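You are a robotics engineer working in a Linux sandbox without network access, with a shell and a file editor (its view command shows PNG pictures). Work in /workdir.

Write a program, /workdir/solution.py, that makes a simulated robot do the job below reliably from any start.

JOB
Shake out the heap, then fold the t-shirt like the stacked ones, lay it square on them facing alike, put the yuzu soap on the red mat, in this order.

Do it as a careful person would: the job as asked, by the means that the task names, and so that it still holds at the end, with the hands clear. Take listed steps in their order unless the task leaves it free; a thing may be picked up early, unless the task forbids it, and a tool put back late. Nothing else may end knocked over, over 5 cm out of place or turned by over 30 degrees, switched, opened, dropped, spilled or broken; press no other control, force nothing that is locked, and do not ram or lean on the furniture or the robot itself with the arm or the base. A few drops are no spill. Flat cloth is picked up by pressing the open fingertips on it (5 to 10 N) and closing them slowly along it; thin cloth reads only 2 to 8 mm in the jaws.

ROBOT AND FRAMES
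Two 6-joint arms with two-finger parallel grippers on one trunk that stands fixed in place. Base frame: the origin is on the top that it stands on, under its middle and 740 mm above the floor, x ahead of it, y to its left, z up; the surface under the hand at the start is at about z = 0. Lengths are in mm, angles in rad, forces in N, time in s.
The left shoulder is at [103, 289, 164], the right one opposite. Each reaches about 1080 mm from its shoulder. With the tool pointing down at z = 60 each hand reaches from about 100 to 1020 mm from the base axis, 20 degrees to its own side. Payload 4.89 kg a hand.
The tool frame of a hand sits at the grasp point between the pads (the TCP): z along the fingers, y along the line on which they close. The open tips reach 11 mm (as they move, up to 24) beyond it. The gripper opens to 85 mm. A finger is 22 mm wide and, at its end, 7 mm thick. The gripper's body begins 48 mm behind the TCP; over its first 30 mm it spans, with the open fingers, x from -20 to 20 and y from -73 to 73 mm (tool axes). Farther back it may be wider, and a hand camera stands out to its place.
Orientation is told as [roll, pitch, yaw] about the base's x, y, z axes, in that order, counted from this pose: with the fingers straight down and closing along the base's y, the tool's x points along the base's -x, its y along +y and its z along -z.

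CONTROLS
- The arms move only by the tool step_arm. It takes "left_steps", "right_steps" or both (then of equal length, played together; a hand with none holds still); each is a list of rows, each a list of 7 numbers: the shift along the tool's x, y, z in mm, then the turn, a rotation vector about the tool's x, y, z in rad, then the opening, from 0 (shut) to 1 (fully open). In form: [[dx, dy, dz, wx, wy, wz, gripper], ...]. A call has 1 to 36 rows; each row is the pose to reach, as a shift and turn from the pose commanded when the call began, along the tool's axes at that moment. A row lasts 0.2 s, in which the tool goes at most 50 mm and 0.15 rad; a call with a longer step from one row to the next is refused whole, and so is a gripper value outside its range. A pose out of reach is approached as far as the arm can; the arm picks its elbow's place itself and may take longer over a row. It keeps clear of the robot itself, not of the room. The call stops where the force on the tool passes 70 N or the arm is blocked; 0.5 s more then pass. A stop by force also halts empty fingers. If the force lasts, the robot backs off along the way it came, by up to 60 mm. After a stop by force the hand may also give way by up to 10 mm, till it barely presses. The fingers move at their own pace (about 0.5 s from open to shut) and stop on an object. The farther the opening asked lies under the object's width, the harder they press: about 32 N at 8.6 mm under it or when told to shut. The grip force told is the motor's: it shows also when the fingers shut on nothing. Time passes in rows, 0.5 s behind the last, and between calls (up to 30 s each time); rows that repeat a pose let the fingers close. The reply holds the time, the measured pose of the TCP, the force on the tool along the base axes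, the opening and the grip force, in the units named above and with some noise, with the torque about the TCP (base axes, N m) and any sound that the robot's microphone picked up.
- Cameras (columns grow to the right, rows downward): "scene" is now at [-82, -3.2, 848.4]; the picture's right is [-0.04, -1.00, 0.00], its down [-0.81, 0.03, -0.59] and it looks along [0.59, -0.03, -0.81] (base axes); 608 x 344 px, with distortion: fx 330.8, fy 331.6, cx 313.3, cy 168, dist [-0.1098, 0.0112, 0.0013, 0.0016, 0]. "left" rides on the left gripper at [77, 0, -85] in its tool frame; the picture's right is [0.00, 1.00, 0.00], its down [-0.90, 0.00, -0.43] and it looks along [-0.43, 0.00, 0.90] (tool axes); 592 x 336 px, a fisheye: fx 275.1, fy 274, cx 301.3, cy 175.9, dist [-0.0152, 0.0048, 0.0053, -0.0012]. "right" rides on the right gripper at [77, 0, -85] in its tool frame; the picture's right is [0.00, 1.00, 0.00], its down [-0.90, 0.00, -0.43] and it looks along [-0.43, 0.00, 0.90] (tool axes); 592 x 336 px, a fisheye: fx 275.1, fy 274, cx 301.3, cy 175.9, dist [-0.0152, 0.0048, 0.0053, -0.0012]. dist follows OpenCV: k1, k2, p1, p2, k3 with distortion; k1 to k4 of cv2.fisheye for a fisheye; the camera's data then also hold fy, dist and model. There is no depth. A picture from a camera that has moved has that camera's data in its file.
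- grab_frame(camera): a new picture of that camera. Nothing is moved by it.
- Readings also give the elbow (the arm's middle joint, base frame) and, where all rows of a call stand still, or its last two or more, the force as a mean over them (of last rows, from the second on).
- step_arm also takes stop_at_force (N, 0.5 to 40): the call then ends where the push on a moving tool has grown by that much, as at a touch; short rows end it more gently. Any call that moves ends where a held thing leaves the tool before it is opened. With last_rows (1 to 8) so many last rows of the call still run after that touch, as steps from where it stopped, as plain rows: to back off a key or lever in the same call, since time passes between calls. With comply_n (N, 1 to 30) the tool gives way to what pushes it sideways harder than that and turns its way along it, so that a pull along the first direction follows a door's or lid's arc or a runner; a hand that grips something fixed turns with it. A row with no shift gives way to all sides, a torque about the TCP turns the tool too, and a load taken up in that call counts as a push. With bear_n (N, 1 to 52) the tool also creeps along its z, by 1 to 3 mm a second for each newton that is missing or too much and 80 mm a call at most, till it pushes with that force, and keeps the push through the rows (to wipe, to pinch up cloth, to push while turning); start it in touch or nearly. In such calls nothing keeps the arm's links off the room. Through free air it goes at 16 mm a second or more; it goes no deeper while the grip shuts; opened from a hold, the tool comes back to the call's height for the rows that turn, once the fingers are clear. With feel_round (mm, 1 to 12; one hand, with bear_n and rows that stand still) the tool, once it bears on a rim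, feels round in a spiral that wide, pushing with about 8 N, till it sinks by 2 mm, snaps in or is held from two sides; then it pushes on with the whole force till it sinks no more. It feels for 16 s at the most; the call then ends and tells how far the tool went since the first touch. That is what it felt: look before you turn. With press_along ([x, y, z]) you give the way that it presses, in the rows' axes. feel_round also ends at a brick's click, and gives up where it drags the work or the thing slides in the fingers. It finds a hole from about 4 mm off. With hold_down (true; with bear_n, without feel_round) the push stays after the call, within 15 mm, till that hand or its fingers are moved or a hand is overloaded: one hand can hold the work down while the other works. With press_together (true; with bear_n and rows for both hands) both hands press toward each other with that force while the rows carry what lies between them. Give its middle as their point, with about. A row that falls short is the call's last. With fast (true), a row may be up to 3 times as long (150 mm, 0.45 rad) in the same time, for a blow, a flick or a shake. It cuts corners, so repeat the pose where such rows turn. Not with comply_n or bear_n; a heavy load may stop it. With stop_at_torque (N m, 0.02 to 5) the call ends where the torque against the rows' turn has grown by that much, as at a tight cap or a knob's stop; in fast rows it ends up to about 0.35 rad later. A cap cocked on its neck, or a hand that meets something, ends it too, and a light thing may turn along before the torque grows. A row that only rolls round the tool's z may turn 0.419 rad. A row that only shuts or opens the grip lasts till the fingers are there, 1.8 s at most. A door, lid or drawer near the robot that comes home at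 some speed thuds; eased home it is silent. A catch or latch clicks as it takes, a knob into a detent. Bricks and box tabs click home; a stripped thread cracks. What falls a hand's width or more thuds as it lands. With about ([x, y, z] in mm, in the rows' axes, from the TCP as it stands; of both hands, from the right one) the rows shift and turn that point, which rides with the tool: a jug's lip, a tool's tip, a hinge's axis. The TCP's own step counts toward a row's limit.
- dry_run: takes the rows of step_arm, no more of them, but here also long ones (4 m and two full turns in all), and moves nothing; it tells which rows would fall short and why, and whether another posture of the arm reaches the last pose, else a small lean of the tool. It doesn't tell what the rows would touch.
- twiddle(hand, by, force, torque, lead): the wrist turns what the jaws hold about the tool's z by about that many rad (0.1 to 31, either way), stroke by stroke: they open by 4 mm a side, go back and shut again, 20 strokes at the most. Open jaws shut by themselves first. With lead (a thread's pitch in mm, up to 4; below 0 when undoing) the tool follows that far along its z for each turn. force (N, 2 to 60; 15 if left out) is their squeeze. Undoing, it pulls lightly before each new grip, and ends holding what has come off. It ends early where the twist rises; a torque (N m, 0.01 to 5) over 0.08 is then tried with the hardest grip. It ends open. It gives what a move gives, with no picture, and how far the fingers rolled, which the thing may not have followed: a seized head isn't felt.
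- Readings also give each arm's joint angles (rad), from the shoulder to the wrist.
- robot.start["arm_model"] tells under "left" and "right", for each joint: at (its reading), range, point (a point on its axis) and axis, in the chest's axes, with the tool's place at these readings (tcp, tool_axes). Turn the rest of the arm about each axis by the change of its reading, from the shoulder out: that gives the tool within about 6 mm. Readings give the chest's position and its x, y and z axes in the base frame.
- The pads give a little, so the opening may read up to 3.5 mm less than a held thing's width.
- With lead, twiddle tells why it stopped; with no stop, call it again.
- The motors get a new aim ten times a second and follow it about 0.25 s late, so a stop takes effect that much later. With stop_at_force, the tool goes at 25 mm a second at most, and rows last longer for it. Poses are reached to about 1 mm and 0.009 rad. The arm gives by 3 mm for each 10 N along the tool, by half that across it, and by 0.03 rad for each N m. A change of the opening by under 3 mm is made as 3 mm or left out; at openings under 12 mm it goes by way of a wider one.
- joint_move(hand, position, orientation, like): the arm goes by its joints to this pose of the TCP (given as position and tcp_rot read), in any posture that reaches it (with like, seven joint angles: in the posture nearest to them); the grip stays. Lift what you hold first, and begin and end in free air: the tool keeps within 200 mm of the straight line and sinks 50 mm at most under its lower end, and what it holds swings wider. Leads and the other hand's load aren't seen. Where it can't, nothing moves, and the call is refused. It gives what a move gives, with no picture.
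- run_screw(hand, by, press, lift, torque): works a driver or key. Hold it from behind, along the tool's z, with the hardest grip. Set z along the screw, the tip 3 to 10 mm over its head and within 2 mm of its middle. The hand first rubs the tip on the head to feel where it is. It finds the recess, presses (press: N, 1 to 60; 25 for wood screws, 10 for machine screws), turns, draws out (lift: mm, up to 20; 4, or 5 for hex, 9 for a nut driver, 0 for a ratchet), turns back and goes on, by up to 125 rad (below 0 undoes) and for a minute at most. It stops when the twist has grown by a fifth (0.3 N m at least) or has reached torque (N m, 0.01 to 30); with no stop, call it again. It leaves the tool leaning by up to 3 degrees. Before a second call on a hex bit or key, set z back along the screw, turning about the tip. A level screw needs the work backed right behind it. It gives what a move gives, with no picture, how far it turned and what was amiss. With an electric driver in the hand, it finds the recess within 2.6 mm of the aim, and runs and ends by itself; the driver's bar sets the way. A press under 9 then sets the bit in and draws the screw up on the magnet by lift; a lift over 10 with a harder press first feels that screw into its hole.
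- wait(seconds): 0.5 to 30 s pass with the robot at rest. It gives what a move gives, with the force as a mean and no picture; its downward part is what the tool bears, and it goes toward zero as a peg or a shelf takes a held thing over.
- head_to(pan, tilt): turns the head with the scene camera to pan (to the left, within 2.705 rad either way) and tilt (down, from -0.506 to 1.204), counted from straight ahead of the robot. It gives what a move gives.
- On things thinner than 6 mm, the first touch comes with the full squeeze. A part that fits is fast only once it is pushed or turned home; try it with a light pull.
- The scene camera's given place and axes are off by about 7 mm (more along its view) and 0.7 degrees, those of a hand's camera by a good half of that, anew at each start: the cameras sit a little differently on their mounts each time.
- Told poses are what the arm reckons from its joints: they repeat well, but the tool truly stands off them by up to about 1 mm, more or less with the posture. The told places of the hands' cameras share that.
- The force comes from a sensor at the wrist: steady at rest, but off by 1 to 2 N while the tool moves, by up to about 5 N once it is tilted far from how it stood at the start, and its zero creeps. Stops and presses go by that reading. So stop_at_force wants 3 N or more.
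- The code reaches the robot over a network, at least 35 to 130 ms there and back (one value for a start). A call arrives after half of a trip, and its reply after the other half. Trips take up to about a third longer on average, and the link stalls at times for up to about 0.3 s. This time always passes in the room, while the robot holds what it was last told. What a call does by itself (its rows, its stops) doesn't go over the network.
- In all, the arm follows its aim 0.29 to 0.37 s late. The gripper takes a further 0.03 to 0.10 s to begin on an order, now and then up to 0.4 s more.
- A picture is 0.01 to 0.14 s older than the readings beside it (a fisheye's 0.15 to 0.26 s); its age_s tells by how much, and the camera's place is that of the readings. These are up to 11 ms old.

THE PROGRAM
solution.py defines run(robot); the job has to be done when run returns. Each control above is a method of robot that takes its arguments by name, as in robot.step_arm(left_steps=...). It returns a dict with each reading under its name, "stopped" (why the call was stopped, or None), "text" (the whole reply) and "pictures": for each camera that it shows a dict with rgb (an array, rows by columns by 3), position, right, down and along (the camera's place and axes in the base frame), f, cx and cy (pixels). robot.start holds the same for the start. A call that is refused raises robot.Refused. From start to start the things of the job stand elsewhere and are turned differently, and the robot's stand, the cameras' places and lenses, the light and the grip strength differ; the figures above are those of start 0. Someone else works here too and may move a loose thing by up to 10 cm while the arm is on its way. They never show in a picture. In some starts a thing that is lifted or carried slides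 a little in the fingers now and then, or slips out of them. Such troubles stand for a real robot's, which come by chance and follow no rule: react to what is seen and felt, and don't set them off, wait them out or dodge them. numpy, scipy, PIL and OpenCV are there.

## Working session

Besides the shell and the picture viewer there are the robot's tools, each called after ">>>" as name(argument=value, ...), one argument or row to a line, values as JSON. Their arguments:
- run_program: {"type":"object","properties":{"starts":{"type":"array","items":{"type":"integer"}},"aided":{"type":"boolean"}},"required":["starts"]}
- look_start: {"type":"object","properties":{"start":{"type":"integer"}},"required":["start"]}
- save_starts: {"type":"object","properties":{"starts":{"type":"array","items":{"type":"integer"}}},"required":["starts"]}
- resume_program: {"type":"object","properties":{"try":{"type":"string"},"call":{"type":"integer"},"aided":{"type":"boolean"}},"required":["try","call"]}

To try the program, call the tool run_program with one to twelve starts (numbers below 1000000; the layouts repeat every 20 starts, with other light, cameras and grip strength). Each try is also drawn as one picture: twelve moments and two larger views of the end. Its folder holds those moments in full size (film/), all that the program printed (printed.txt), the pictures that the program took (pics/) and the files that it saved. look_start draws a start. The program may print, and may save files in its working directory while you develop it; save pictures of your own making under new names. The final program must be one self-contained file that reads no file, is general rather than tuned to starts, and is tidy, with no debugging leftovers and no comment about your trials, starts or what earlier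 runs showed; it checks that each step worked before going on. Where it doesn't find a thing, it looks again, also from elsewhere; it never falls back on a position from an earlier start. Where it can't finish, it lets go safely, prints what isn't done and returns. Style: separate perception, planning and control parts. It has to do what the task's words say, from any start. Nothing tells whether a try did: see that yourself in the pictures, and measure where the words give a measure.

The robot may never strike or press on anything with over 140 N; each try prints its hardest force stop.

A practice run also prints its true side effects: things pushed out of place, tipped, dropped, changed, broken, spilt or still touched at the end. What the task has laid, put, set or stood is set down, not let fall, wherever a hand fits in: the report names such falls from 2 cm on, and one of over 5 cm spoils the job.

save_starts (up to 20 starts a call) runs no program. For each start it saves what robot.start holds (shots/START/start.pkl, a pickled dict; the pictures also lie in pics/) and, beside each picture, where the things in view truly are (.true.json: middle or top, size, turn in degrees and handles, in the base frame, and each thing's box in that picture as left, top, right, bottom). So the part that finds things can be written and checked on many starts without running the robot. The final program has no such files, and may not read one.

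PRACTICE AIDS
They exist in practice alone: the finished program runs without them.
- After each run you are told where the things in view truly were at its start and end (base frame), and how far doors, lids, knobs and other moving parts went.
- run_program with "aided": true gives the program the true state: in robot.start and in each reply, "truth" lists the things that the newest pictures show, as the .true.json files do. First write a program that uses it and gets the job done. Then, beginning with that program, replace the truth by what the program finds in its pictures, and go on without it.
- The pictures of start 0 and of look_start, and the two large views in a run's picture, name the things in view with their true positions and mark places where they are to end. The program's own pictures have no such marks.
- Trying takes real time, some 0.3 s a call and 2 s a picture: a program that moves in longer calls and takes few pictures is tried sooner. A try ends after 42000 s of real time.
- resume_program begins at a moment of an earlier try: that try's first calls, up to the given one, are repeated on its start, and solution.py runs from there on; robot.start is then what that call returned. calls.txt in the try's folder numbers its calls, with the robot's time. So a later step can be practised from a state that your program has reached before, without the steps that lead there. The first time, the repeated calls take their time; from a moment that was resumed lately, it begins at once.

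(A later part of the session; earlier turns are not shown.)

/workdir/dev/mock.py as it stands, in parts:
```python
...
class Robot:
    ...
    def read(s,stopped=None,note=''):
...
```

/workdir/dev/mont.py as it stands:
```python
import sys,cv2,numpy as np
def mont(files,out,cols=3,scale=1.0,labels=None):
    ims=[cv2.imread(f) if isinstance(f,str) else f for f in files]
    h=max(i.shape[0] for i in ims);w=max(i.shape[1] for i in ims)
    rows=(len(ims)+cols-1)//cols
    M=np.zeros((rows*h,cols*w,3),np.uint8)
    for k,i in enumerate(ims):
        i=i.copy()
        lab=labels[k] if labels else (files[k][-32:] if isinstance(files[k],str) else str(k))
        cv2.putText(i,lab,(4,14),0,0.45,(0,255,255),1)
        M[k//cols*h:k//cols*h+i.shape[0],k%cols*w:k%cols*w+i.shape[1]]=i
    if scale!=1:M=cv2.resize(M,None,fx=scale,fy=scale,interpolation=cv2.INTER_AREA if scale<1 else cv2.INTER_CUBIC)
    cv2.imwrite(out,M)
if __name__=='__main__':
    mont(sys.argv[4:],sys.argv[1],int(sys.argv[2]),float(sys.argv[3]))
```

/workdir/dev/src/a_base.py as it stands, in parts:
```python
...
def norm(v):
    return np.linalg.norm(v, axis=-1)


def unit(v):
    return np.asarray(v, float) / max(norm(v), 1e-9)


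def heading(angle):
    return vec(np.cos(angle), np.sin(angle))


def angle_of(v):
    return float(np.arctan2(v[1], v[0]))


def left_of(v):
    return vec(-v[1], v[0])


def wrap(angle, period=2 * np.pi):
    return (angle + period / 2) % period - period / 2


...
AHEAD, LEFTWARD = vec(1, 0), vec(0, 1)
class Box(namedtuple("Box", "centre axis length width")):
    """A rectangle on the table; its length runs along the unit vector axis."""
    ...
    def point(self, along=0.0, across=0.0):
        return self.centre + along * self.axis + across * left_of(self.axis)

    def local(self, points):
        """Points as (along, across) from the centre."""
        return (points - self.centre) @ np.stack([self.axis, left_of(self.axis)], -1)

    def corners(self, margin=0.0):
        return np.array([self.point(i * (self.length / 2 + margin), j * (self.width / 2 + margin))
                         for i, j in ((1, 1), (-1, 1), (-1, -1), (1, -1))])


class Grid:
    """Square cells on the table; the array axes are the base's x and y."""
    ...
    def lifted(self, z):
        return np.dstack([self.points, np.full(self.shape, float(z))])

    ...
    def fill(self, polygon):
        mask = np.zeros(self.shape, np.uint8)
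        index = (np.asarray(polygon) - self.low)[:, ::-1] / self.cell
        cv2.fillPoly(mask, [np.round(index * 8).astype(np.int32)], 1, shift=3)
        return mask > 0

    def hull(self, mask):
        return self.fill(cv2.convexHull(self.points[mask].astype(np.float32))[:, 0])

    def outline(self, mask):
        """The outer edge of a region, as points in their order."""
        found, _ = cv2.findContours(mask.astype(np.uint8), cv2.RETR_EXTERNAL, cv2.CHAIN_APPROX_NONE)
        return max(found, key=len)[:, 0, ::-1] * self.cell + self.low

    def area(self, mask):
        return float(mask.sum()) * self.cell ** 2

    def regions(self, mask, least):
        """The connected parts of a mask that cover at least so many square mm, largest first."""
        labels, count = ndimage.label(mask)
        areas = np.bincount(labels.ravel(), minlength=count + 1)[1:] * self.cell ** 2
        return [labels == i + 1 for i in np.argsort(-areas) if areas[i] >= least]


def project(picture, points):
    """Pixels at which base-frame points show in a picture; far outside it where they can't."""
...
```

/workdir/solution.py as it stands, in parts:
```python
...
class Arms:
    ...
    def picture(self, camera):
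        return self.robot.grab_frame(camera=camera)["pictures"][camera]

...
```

View /workdir/dev/a.png

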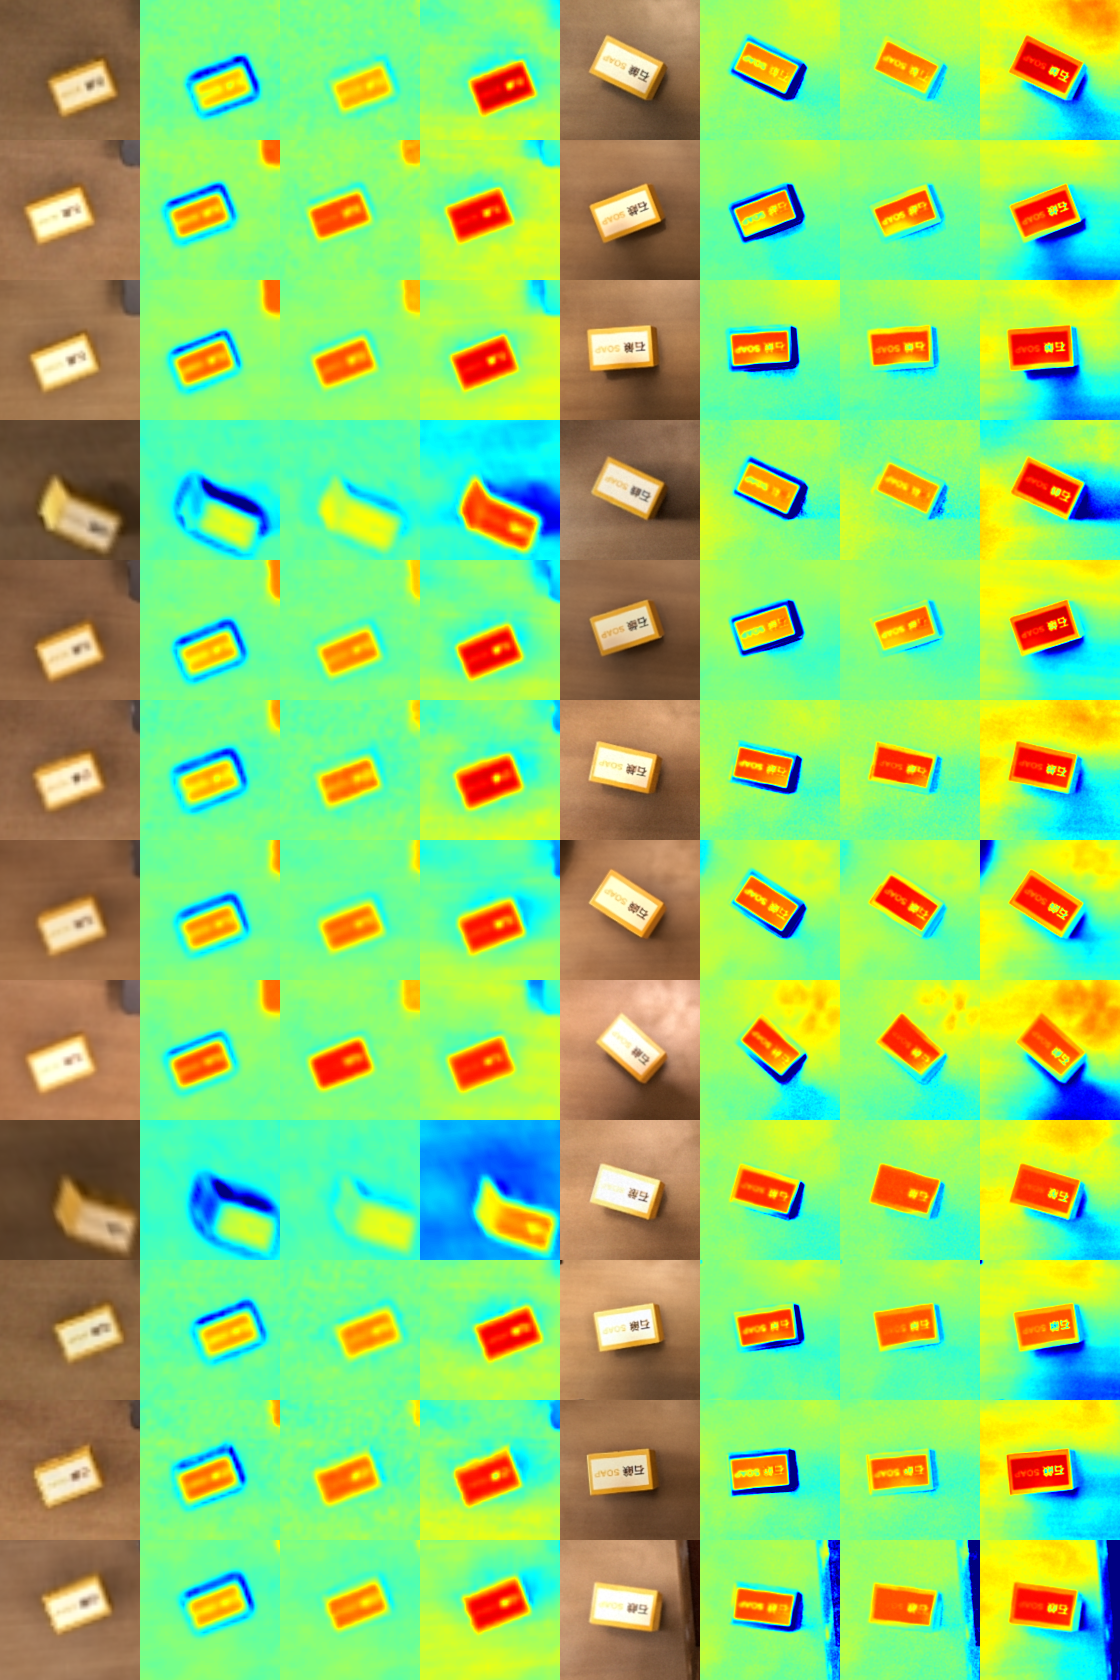

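```bash
cd /workdir/dev
cat > src/b_see.py <<'EOF'
# -------------------------------------------------------------- perception

TABLE = Grid((-20, -800), (880, 700), 2.5)
CLOTH_Z, SOAP_Z, MAT_Z, TRAY_Z, STACK_Z = 4.0, 14.0, 6.0, 15.0, 33.0    # heights at which their outlines lie
FINGERS_SHOW_FROM = 0.08    # in a hand's picture, this many rad below the middle
LINK_RADIUS = 68.0


def hidden_by(arms, eye, points):
    """Which of the points the arms, given as chains of thick links, hide from the eye."""
    rays = points[::2, ::2] - eye
    rays /= norm(rays)[..., None]
    hidden = np.zeros(rays.shape[:2], bool)
    for chain in arms:
        for start, end in zip(chain, chain[1:]):
            for centre in np.linspace(start, end, 2 + int(norm(end - start) / 50)) - eye:
                hidden |= rays @ centre > np.sqrt(max(centre @ centre - LINK_RADIUS ** 2, 0))
    return np.kron(hidden, np.ones((2, 2), bool))[:points.shape[0], :points.shape[1]]


def colour_maps(rgb):
    """Blueness, greenness and lightness as logarithms, counted from the wood in the same picture."""
    red, green, blue = np.moveaxis(cv2.GaussianBlur(rgb.astype(np.float32), (0, 0), 0.6) + 6.0, -1, 0)
    maps = np.log(np.dstack([blue / red, green / red, red + green + blue]))
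    wood = (maps[..., 0] < -0.25) & (maps[..., 1] > -0.55) & (maps[..., 2] > np.percentile(maps[..., 2], 90) - 0.9)
    return maps - (np.median(maps[wood], 0) if wood.mean() > 0.02 else np.float32([-0.65, -0.31, 5.85]))


class View:
    """A picture resampled at one base-frame point for each cell of a grid."""

    def __init__(self, picture, grid, points, arms=()):
        self.grid = grid
        pixels = project(picture, points).astype(np.float32)
        rows, columns = picture["rgb"].shape[:2]
        self.seen = ((pixels > 1) & (pixels < (columns - 2, rows - 2))).all(-1)
        self.seen &= ~hidden_by(arms, np.asarray(picture["position"]), points)
        self.clear_of_fingers = (picture["model"] != "fisheye") | (
            pixels[..., 1] < picture["cy"] + FINGERS_SHOW_FROM * picture["fy"])
        maps = cv2.remap(colour_maps(picture["rgb"]), pixels[..., 0], pixels[..., 1], cv2.INTER_LINEAR)
        self.blue, self.green, self.light = np.moveaxis(maps, -1, 0)

    def parts(self, mask, least):
        """The regions of a mask without specks and holes, largest first."""
        clean = ndimage.binary_opening(mask & self.seen, iterations=2)
        return [ndimage.binary_fill_holes(region) for region in self.grid.regions(clean, least)]

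    def contrast(self, channel, span=110.0):
        """A colour map less its surroundings."""
        step = int(span / 11 / self.grid.cell)
        around = ndimage.median_filter(np.where(self.seen, channel, 0)[::step, ::step], 11)
        return channel - cv2.resize(around, channel.shape[::-1])

    def cloths(self, where=True):
        glare = (self.light > 0.4) & (self.blue < 0.85)
        dark = (self.light < -0.6) & (self.blue < 0.75)
        return self.parts((self.blue > 0.55) & ~glare & ~dark & self.clear_of_fingers & where, 2000)

    def prints(self, cloth):
        """The light patches on a cloth."""
        inside = ndimage.binary_erosion(self.grid.hull(cloth), iterations=2)
        pale = self.blue < np.median(self.blue[cloth]) - 0.3
        lighter = self.light > np.median(self.light[cloth]) + 0.3
        return self.parts(inside & lighter & pale & (self.blue > 0.15), 1000)


def find_table(view):
    """The cells of the table's top."""
    wood = (abs(view.blue) < 0.35) & (abs(view.green) < 0.2) & (view.light > -0.55)
    parts = view.parts(ndimage.binary_opening(wood, iterations=4), 200000)
    return view.grid.hull(parts[0]) if parts else None


def find_mat(view, where=True):
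    red = (view.green < -0.5) & (view.light > -0.55)
    boxes = [Box.around(view.grid.points[view.grid.hull(part)]) for part in view.parts(red & where, 4000)]
    return next((box for box in boxes if box.length < 170 and box.width > 60), None)


def find_soap(view, where=True):
    """The soap is a small box with yellow sides and a white label."""
    blue, green, light = map(view.contrast, (view.blue, view.green, view.light))
    yellow = (view.blue < -0.15) & (blue < -0.2) & (view.green > -0.2) & (light > -0.15)
    label = (view.blue < 0.7) & (view.green > -0.05) & (green > 0.07) & (light > 0.3)
    body = ndimage.binary_closing(yellow | label, iterations=2)
    for part in view.parts(body & where, 700):
        box = Box.around(view.grid.points[part])
        rim = ndimage.binary_dilation(part, iterations=2) & (blue < -0.12)
        if 42 < box.length < 105 and 20 < box.width < 75 and view.grid.area(rim) > 60:
            return box
    return None


def find_stack(view, near):
    """The folded shirt nearest to a place, with its axis toward the collar, and the middle of its print."""
    for cloth in sorted(view.cloths(), key=lambda part: norm(view.grid.points[part].mean(0) - near)):
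        box, prints = Box.around(view.grid.points[cloth]), view.prints(cloth)
        if prints and view.grid.area(cloth) > 0.8 * box.length * box.width > 25000:
            emblem = view.grid.points[view.grid.hull(prints[0])].mean(0)
            along, across = box.local(emblem)
            if abs(across) > abs(along):
                box = Box(box.centre, left_of(box.axis), box.width, box.length)
            return box._replace(axis=-np.sign(box.local(emblem)[0]) * box.axis), emblem
    return None


def find_tray(view, stack, table):
    """The dark tray around the stack, squared to it."""
    dark = table & (view.light < -0.5) & (view.green > -0.3) & (view.blue > 0.08)
    under = view.grid.fill(stack.corners(15))
    part = next(part for part in view.parts(dark | under, 1) if (part & under).any())
    low, high = np.percentile(stack.local(view.grid.points[part]), (0.2, 99.8), axis=0)
    return Box(stack.point(*(low + high) / 2), stack.axis, *(high - low))


def extent(points, origin, outward, offsets=(-8.0, 0.0, 8.0)):
    """How far a cloth reaches from origin along outward, on lines set off to the left; -inf where it isn't met."""
    along, across = (points - origin) @ outward, (points - origin) @ left_of(outward)
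    return np.array([along.max(where=abs(across - offset) < 2, initial=-np.inf) for offset in offsets])


def tip_of(points, direction):
    """The end of a cloth in a direction, and the way that this end points."""
    depth = points @ direction
    end = points[depth > depth.max() - 4]
    end = end[len(end) // 2]
    return end, unit(end - points[norm(points - end) < 50].mean(0))


def find_free_sleeve(outline):
    """The tip of the sleeve that juts out beside the deepest notch of an outline, and the way to the other sleeve."""
    contour = np.round(outline).astype(np.int32)
    defects = cv2.convexityDefects(contour, np.sort(cv2.convexHull(contour, returnPoints=False), 0))
    for first, last, deepest, depth in sorted([] if defects is None else defects[:, 0], key=lambda d: -d[3]):
        armpit = outline[deepest]
        cuff, side = sorted(outline[[first, last]], key=lambda corner: norm(corner - armpit))
        if depth / 256 > 18 and norm(cuff - armpit) < 130 and armpit[0] < outline[:, 0].max() - 90:
            away = LEFTWARD * np.sign(armpit[1] - side[1])
            near = outline[norm(outline - cuff) < 125]
            return near[np.argmax(near @ (-AHEAD - 0.25 * away))], away
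    return None


def measure_body(points, axis, stations=np.linspace(40, 200, 9)):
    """The box on the straight sides of a cloth, measured at stations from its rear end, and their unevenness."""
    centre = points.mean(0)
    for _ in range(3):
        rear = centre - axis * np.median(extent(points, centre, -axis, np.linspace(-80, 80, 9)))
        left = extent(points, rear, left_of(axis), -stations)
        right = extent(points, rear, -left_of(axis), stations)
        if not np.isfinite([*rear, *left, *right]).all():
            return None
        slope, offset = np.polyfit(stations, (left - right) / 2, 1)
        rear, axis = rear + offset * left_of(axis), heading(angle_of(axis) + np.arctan(slope))
        length = np.percentile((points - rear) @ axis, 99.8)
        centre = rear + axis * length / 2
    return Box(centre, axis, length, np.median(left + right)), np.ptp(left + right)


def find_neck(points, body):
    """The middle of the notch between the two corners of the collar."""
    offsets = np.arange(-110.0, 111.0, 2.5)
    top = ndimage.gaussian_filter1d(np.maximum(extent(points, body.centre, body.axis, offsets), 0), 2)
    middles = offsets[abs(offsets) <= 40]
    notch = sum(weight * np.interp(middles + shift, offsets, top)
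                for shift, weight in ((-58, 1), (-20, -1), (20, -1), (58, 1), (-90, -0.5), (90, -0.5)))
    return body.point(body.length / 2, middles[notch.argmax()])


EOF
cat > t1.py <<'EOF'
import glob,pickle,json,sys
exec(open('src/a_base.py').read()+open('src/b_see.py').read())
from mont import mont
np.set_printoptions(precision=1,suppress=True,linewidth=200)
load=lambda f:pickle.load(open(f,'rb'))
def serr(s,t): return None if s is None else (s.centre-t['centre'][:2],round(np.degrees(wrap(angle_of(s.axis)-np.radians(t['yaw']),np.pi))),round(s.length),round(s.width))
for i in range(12):
    d=load(glob.glob(f'/workdir/runs/005_start{i}/d005*')[0]);T=d['truth'];V=lambda z:View(d['pic'],TABLE,TABLE.lifted(z),d['links'])
    tb=find_table(V(0));mat=find_mat(V(6),tb);soap=find_soap(V(SOAP_Z),tb);st,em=find_stack(V(STACK_Z),mat.centre);tr=find_tray(V(TRAY_Z),st,tb)
    h=load(glob.glob(f'/workdir/runs/005_start{i}/d002*')[0]);g=Grid(st.centre-300,st.centre+300,1.5)
    r=find_stack(View(h['pic'],g,g.lifted(STACK_Z)),st.centre)
    print(i,'soap',serr(soap,T['yuzu soap']),'tray',round(tr.length),round(tr.width),'hand',r[0].centre.round(),np.degrees(angle_of(r[0].axis)).round(1),round(r[0].length),round(r[0].width),end='')
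    for k in('d001','d003'):
        h=load(glob.glob(f'/workdir/runs/005_start{i}/{k}*')[0]);c=np.array(h['reading']['left_position'][:2]);g=Grid(c-150,c+150,1.25);s=find_soap(View(h['pic'],g,g.lifted(SOAP_Z)))
        print(' ',serr(s,h['truth']['yuzu soap']),end='')
    print()
for i in range(20):
    s=load(f'/workdir/shots/{i}/start.pkl');T={t['name']:t for c in('scene','left','right') for t in json.load(open(f'/workdir/shots/{i}/pics/000_{c}.true.json'))['things']}
    V=lambda z:View(s['pictures']['scene'],TABLE,TABLE.lifted(z));tb=find_table(V(0));print(i,serr(find_soap(V(SOAP_Z),tb),T['yuzu soap']),end=' | ')
EOF
python3 t1.py
```

```text
0 soap (array([16.1, 13.2]), 1, 69, 48) tray 309 285 hand [ 465. -359.] 20.7 238 215  (array([-2.8, -4. ]), 1, 63, 43)  (array([-2.8, -6.2]), -1, 77, 44)
1 soap (array([  4.5, -10.2]), -3, 69, 45) tray 299 293 hand [ 433. -337.] 7.1 241 219  (array([ 2.6, -5.3]), 1, 63, 42)  (array([ 4.1, -8.2]), 0, 67, 42)
2 soap (array([11.7, -5.1]), 4, 68, 47) tray 302 296 hand [ 465. -345.] -16.4 238 217  (array([-2.3, -9.8]), 0, 64, 43)  (array([-3.7,  9.5]), 90, 44, 42)
3 soap (array([25.4,  2.2]), -13, 92, 56) tray 305 334 hand [ 496. -361.] 5.4 238 216  (array([-2.1, -2.6]), -2, 63, 42)  (array([ 6.2, -5.3]), 0, 64, 38)
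4 soap (array([20.6, -1. ]), 2, 66, 49) tray 301 288 hand [ 479. -329.] -19.3 240 219  (array([-3.2, -4.8]), 0, 64, 41)  (array([-2.1, -6.1]), 0, 73, 42)
5 soap (array([ 9.1, -1.7]), 0, 69, 50) tray 306 314 hand [ 459. -318.] 15.3 238 215  (array([-2.5, -6.1]), -1, 60, 42)  (array([-2.2, -7.2]), -1, 71, 42)
6 soap (array([14.8,  0.3]), 1, 66, 50) tray 303 289 hand [ 513. -377.] -4.8 236 216  (array([-6.4, -3.2]), 0, 62, 42)  (array([-7.3, -4.6]), -1, 79, 45)
7 soap (array([ 9.8, -8.8]), -3, 66, 43) tray 294 253 hand [ 408. -371.] 10.8 238 214  (array([0.5, 0. ]), -1, 56, 33)  (array([-0.3,  2.4]), 1, 70, 39)
8 soap (array([23.7, 18.3]), -3, 91, 65) tray 288 259 hand [ 461. -367.] 26.9 235 212  (array([ 1.7, -4.3]), 0, 61, 39)  (array([ 3.5, -5.4]), 0, 68, 45)
9 soap (array([ 2.5, 20. ]), 6, 69, 49) tray 298 291 hand [ 465. -378.] -12.7 236 215  (array([-1. , -1.4]), 0, 58, 34)  (array([-3.8, -1.9]), 0, 73, 41)
10 soap (array([ 5.5, -1.5]), 0, 65, 50) tray 299 294 hand [ 504. -337.] -5.6 235 213  (array([ 1.4, -9.5]), 0, 62, 43)  None
11 soap (array([-6.4,  5.9]), 3, 65, 50) tray 297 319 hand [ 464. -296.] 3.2 239 216  (array([-3.2, -3.2]), 1, 67, 43)  (array([-4. , -5.5]), 0, 77, 45)
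0 (array([28.9, 12.7]), -3, 90, 60) | 1 (array([  6., -20.]), -84, 72, 67) | 2 (array([ 7.4, -0.3]), 89, 71, 70) | 3 (array([21.5,  4. ]), -3, 91, 60) | 4 (array([ 6.3, -3.2]), 88, 75, 69) | 5 (array([19.6,  1.8]), -12, 89, 55) | 6 (array([11.2, -0. ]), 0, 84, 57) | 7 (array([  4.1, -11.6]), -3, 64, 51) | 8 (array([28.4, 19.6]), -2, 89, 62) | 9 (array([-0.5, 26.4]), -2, 72, 65) | 10 (array([ 5.5, -7. ]), 4, 75, 69) | 11 (array([-11.1,  11.8]), 1, 84, 62) | 12 (array([-1. , 10.6]), 0, 80, 69) | 13 (array([-1.2, 18.7]), 4, 73, 70) | 14 (array([-0.2, 13.2]), -1, 77, 71) | 15 (array([ 2.7, -4.3]), -16, 81, 63) | 16 (array([-4.,  7.]), -90, 69, 66) | 17 (array([  4.3, -12.1]), 10, 61, 52) | 18 (array([17. ,  0.3]), -6, 80, 64) | 19 (array([10.2, -2.1]), -5, 89, 60) | 
```

```bash
cd /workdir/dev
python3 - <<'EOF'
s=open('src/b_see.py').read()
s=s.replace("4.0, 14.0, 6.0, 15.0, 33.0","4.0, 18.0, 6.0, 15.0, 33.0")
s=s.replace('''def find_tray(view, stack, table):
    """The dark tray around the stack, squared to it."""''','''def find_tray(view, stack, mat, table):
    """The dark tray around the stack and the mat, squared to the stack."""''')
s=s.replace("under = view.grid.fill(stack.corners(15))","under = view.grid.fill(stack.corners(15)) | view.grid.fill(mat.corners(20))")
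open('src/b_see.py','w').write(s)
EOF
cat > tl.py <<'EOF'
import glob,pickle,json,sys
exec(open('/workdir/dev/src/a_base.py').read()+open('/workdir/dev/src/b_see.py').read())
from mont import mont
np.set_printoptions(precision=1,suppress=True,linewidth=200)
load=lambda f:pickle.load(open(f,'rb'))
files=lambda p:sorted(glob.glob('/workdir/runs/'+p+'.pkl'),key=lambda f:(len(f.split('/')[-2]),f))
name=lambda f:f.split('_start')[1][:-4]
def cloth_of(d):
    v=View(d['pic'],TABLE,TABLE.lifted(CLOTH_Z),d['links']);y=TABLE.points[...,1];x=TABLE.points[...,0]
    r=[c for c in v.cloths((x<830)&(x>110)&(y<560)) if TABLE.points[c][:,1].mean()>-200]
    return v,r[0]
G=Grid((130,-250),(830,550),2.)
def canvas(d,G=G):
    px=project(d['pic'],G.lifted(CLOTH_Z)).astype(np.float32);return cv2.remap(d['pic']['rgb'],px[...,0],px[...,1],cv2.INTER_LINEAR)[::-1,::-1,::-1].copy()
def uv(p,G=G): return tuple(np.round((np.array(G.shape)-1-(p-G.low)/G.cell)[::-1]).astype(int).tolist())
def dot(im,p,c,r=3,G=G): cv2.circle(im,uv(p,G),r,c,1)
def line(im,p,q,c,G=G): cv2.line(im,uv(p,G),uv(q,G),c,1)
def poly(im,P,c,G=G): [line(im,p,q,c,G) for p,q in zip(P,np.roll(P,1,0))]
EOF
cat > t3.py <<'EOF'
from tl import *
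ims=[];names=[]
for f in files('005_*/*diag_survey_scene'):
    d=load(f);v,c=cloth_of(d);P=TABLE.points[c];O=TABLE.outline(c);im=canvas(d);r=find_free_sleeve(O);t=''
    if r:
        dot(im,r[0],(0,0,255));e,w=tip_of(P[P[:,0]>P[:,0].max()-70],r[1]);dot(im,e,(0,255,255));t=f'{norm(e-r[0]):.0f}'
    ims.append(im);names.append(name(f)[:7]+' '+t+f' pr{len(v.prints(c))}')
for f in files('005_*/*hem_survey_scene'):
    d=load(f);v,c=cloth_of(d);P=TABLE.points[c];im=canvas(d);r=measure_body(P,heading(.26));t=''
    if r:
        b,u=r;poly(im,b.corners(),(0,0,255));n=find_neck(P,b);dot(im,n,(0,255,255));t=f'{b.length:.0f} {b.width:.0f} u{u:.0f} n{b.local(n)[1]:.0f}'
    ims.append(im);names.append(name(f)[:7]+' '+t+f' pr{len(v.prints(c))}')
mont(ims[:14],'a.png',5,1.,names[:14]);mont(ims[14:],'b.png',5,1.,names[14:])
EOF
python3 t3.py
```

```text
Traceback (most recent call last):
  File "/workdir/dev/t3.py", line 9, in <module>
    d=load(f);v,c=cloth_of(d);P=TABLE.points[c];im=canvas(d);r=measure_body(P,heading(.26));t=''
                  ~~~~~~~~^^^
  File "/workdir/dev/tl.py", line 11, in cloth_of
    return v,r[0]
             ~^^^
IndexError: list index out of range
```

View /workdir/dev/a.png

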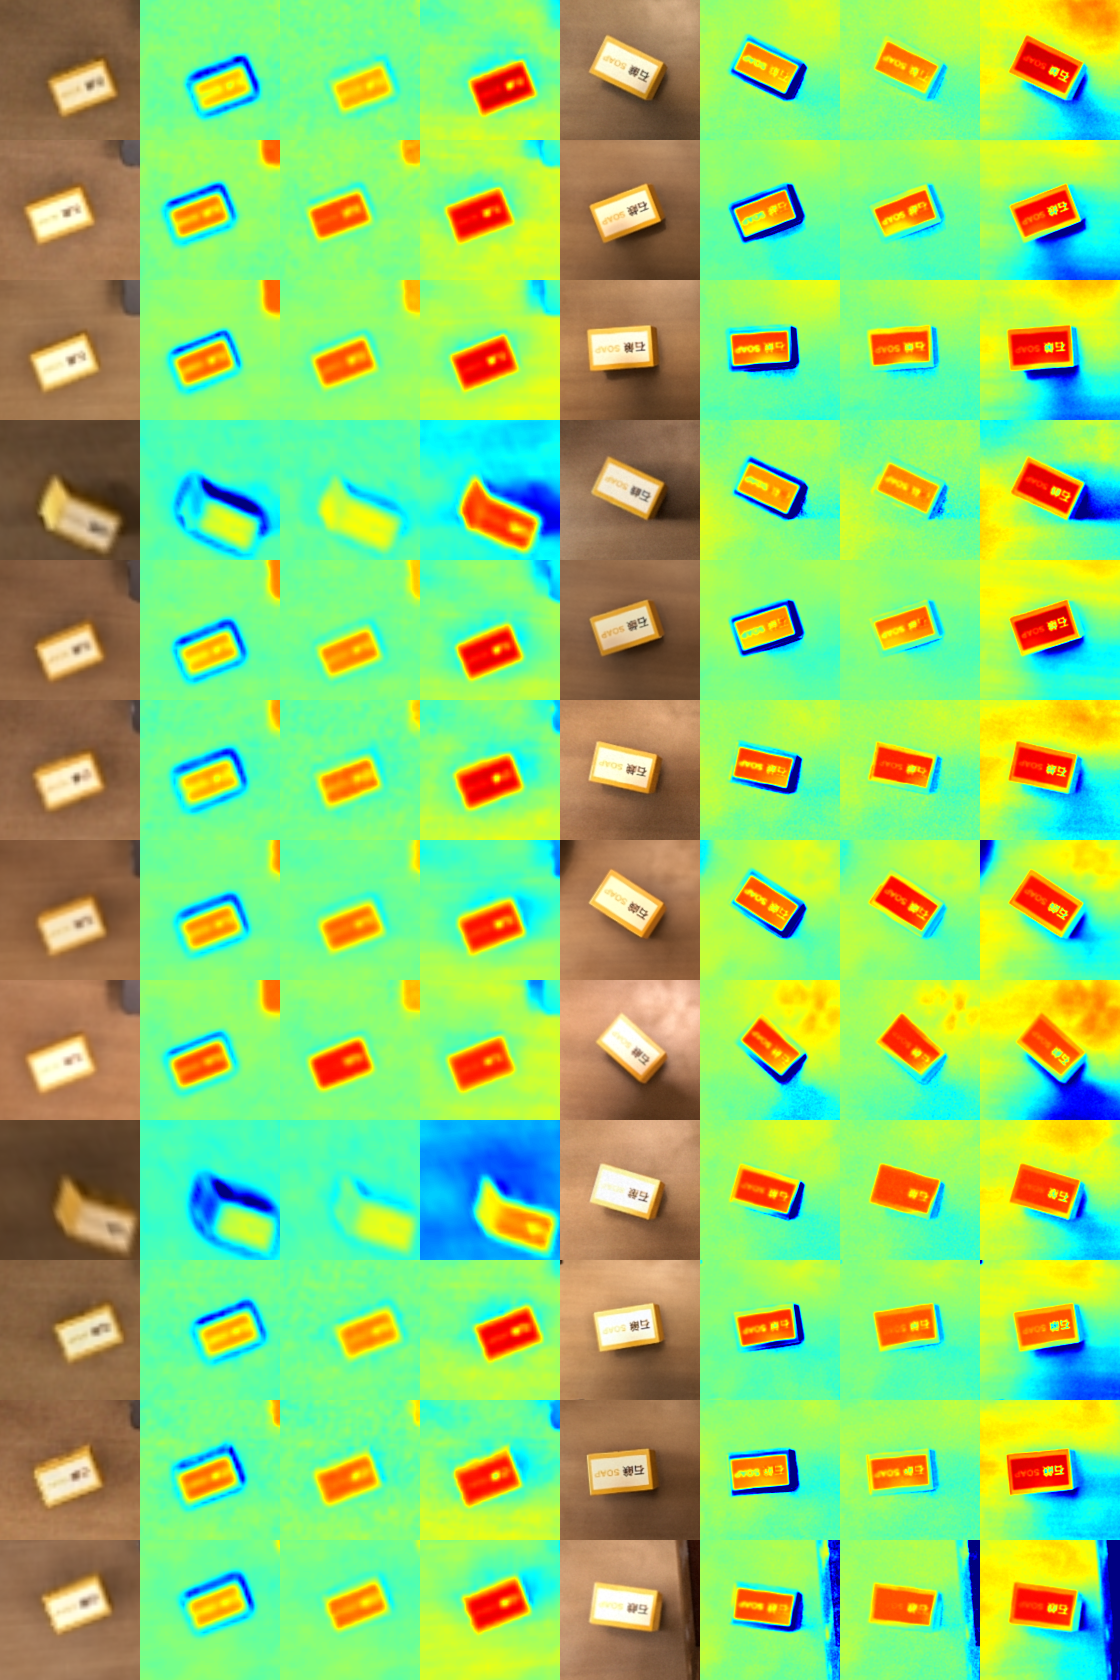

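View /workdir/dev/b.png

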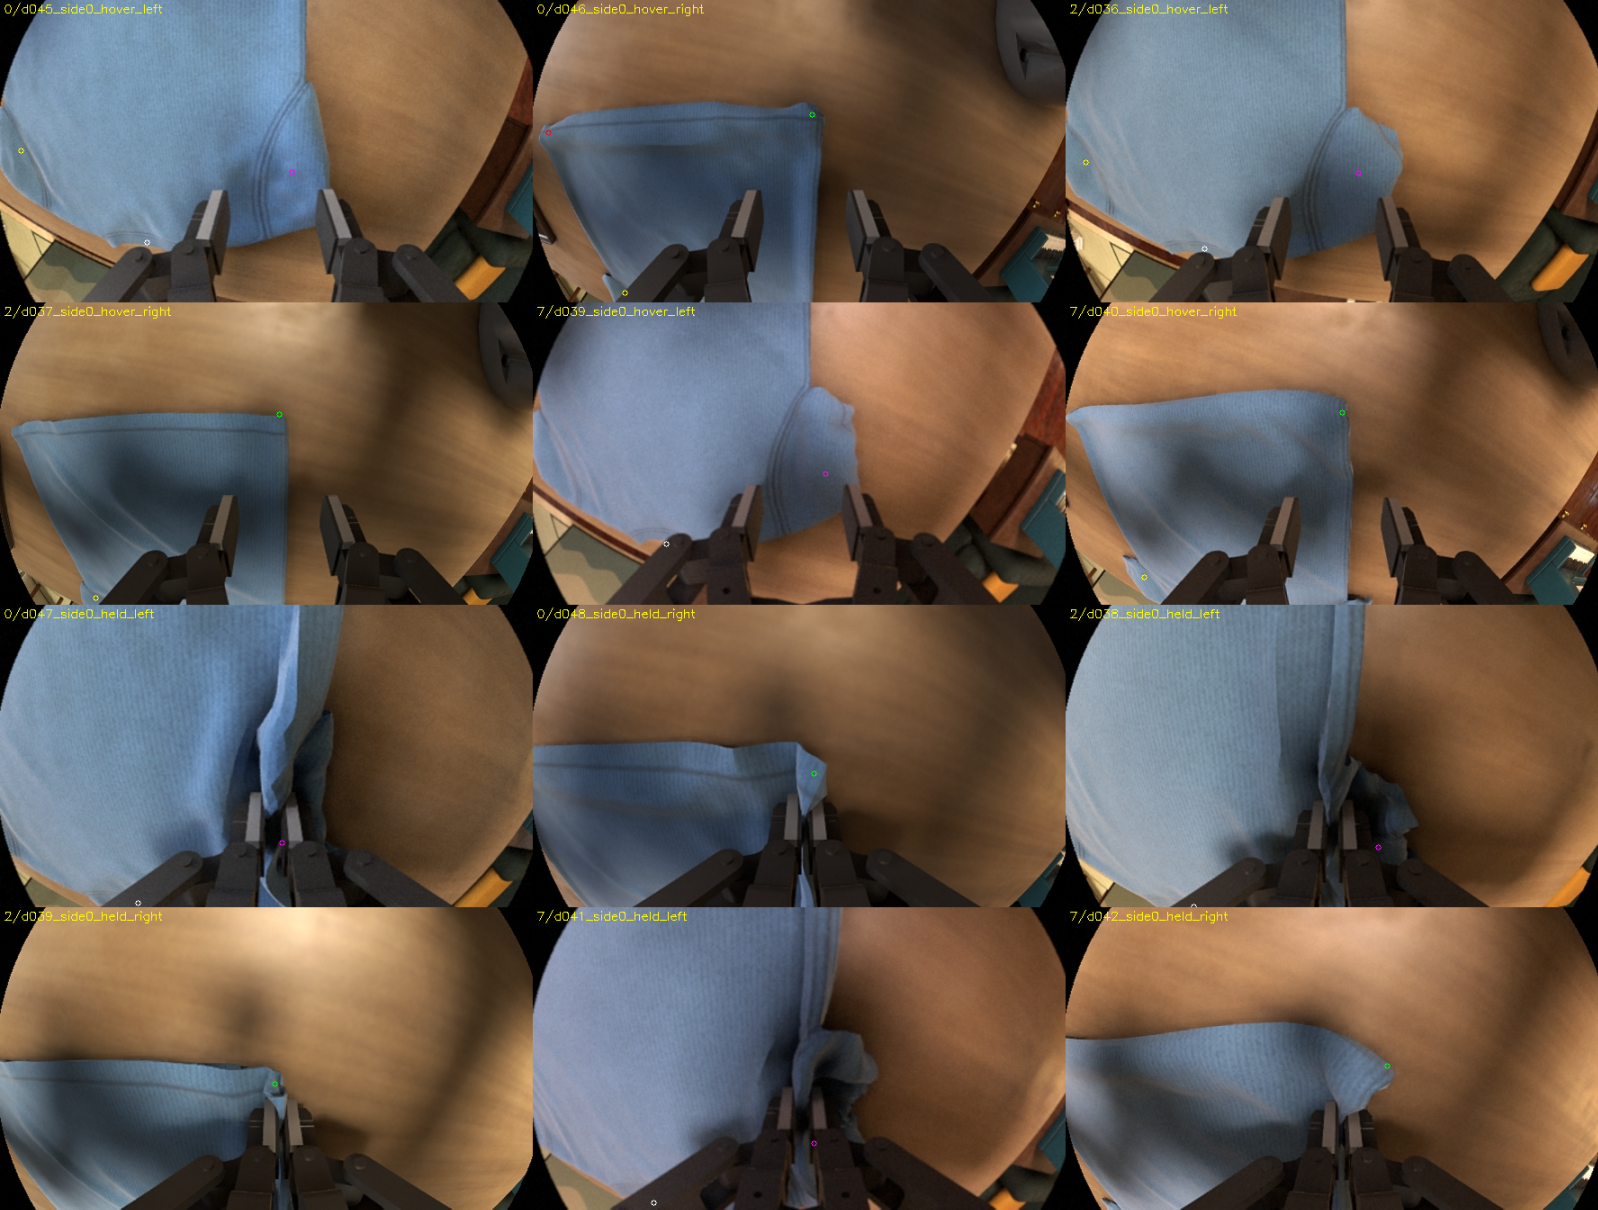

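```bash
cd /workdir/dev
sed -i 's/    return v,r\[0\]/    return v,(r or v.cloths((y>-200)\&(x>110)))[0]/' tl.py; python3 t3.py && python3 -c "
import cv2,numpy as np
a=cv2.imread('a.png');b=cv2.imread('b.png');cv2.imwrite('a.png',cv2.resize(np.vstack([a,b]),None,fx=.7,fy=.7,interpolation=cv2.INTER_AREA))"
```

```text
(no output)
```

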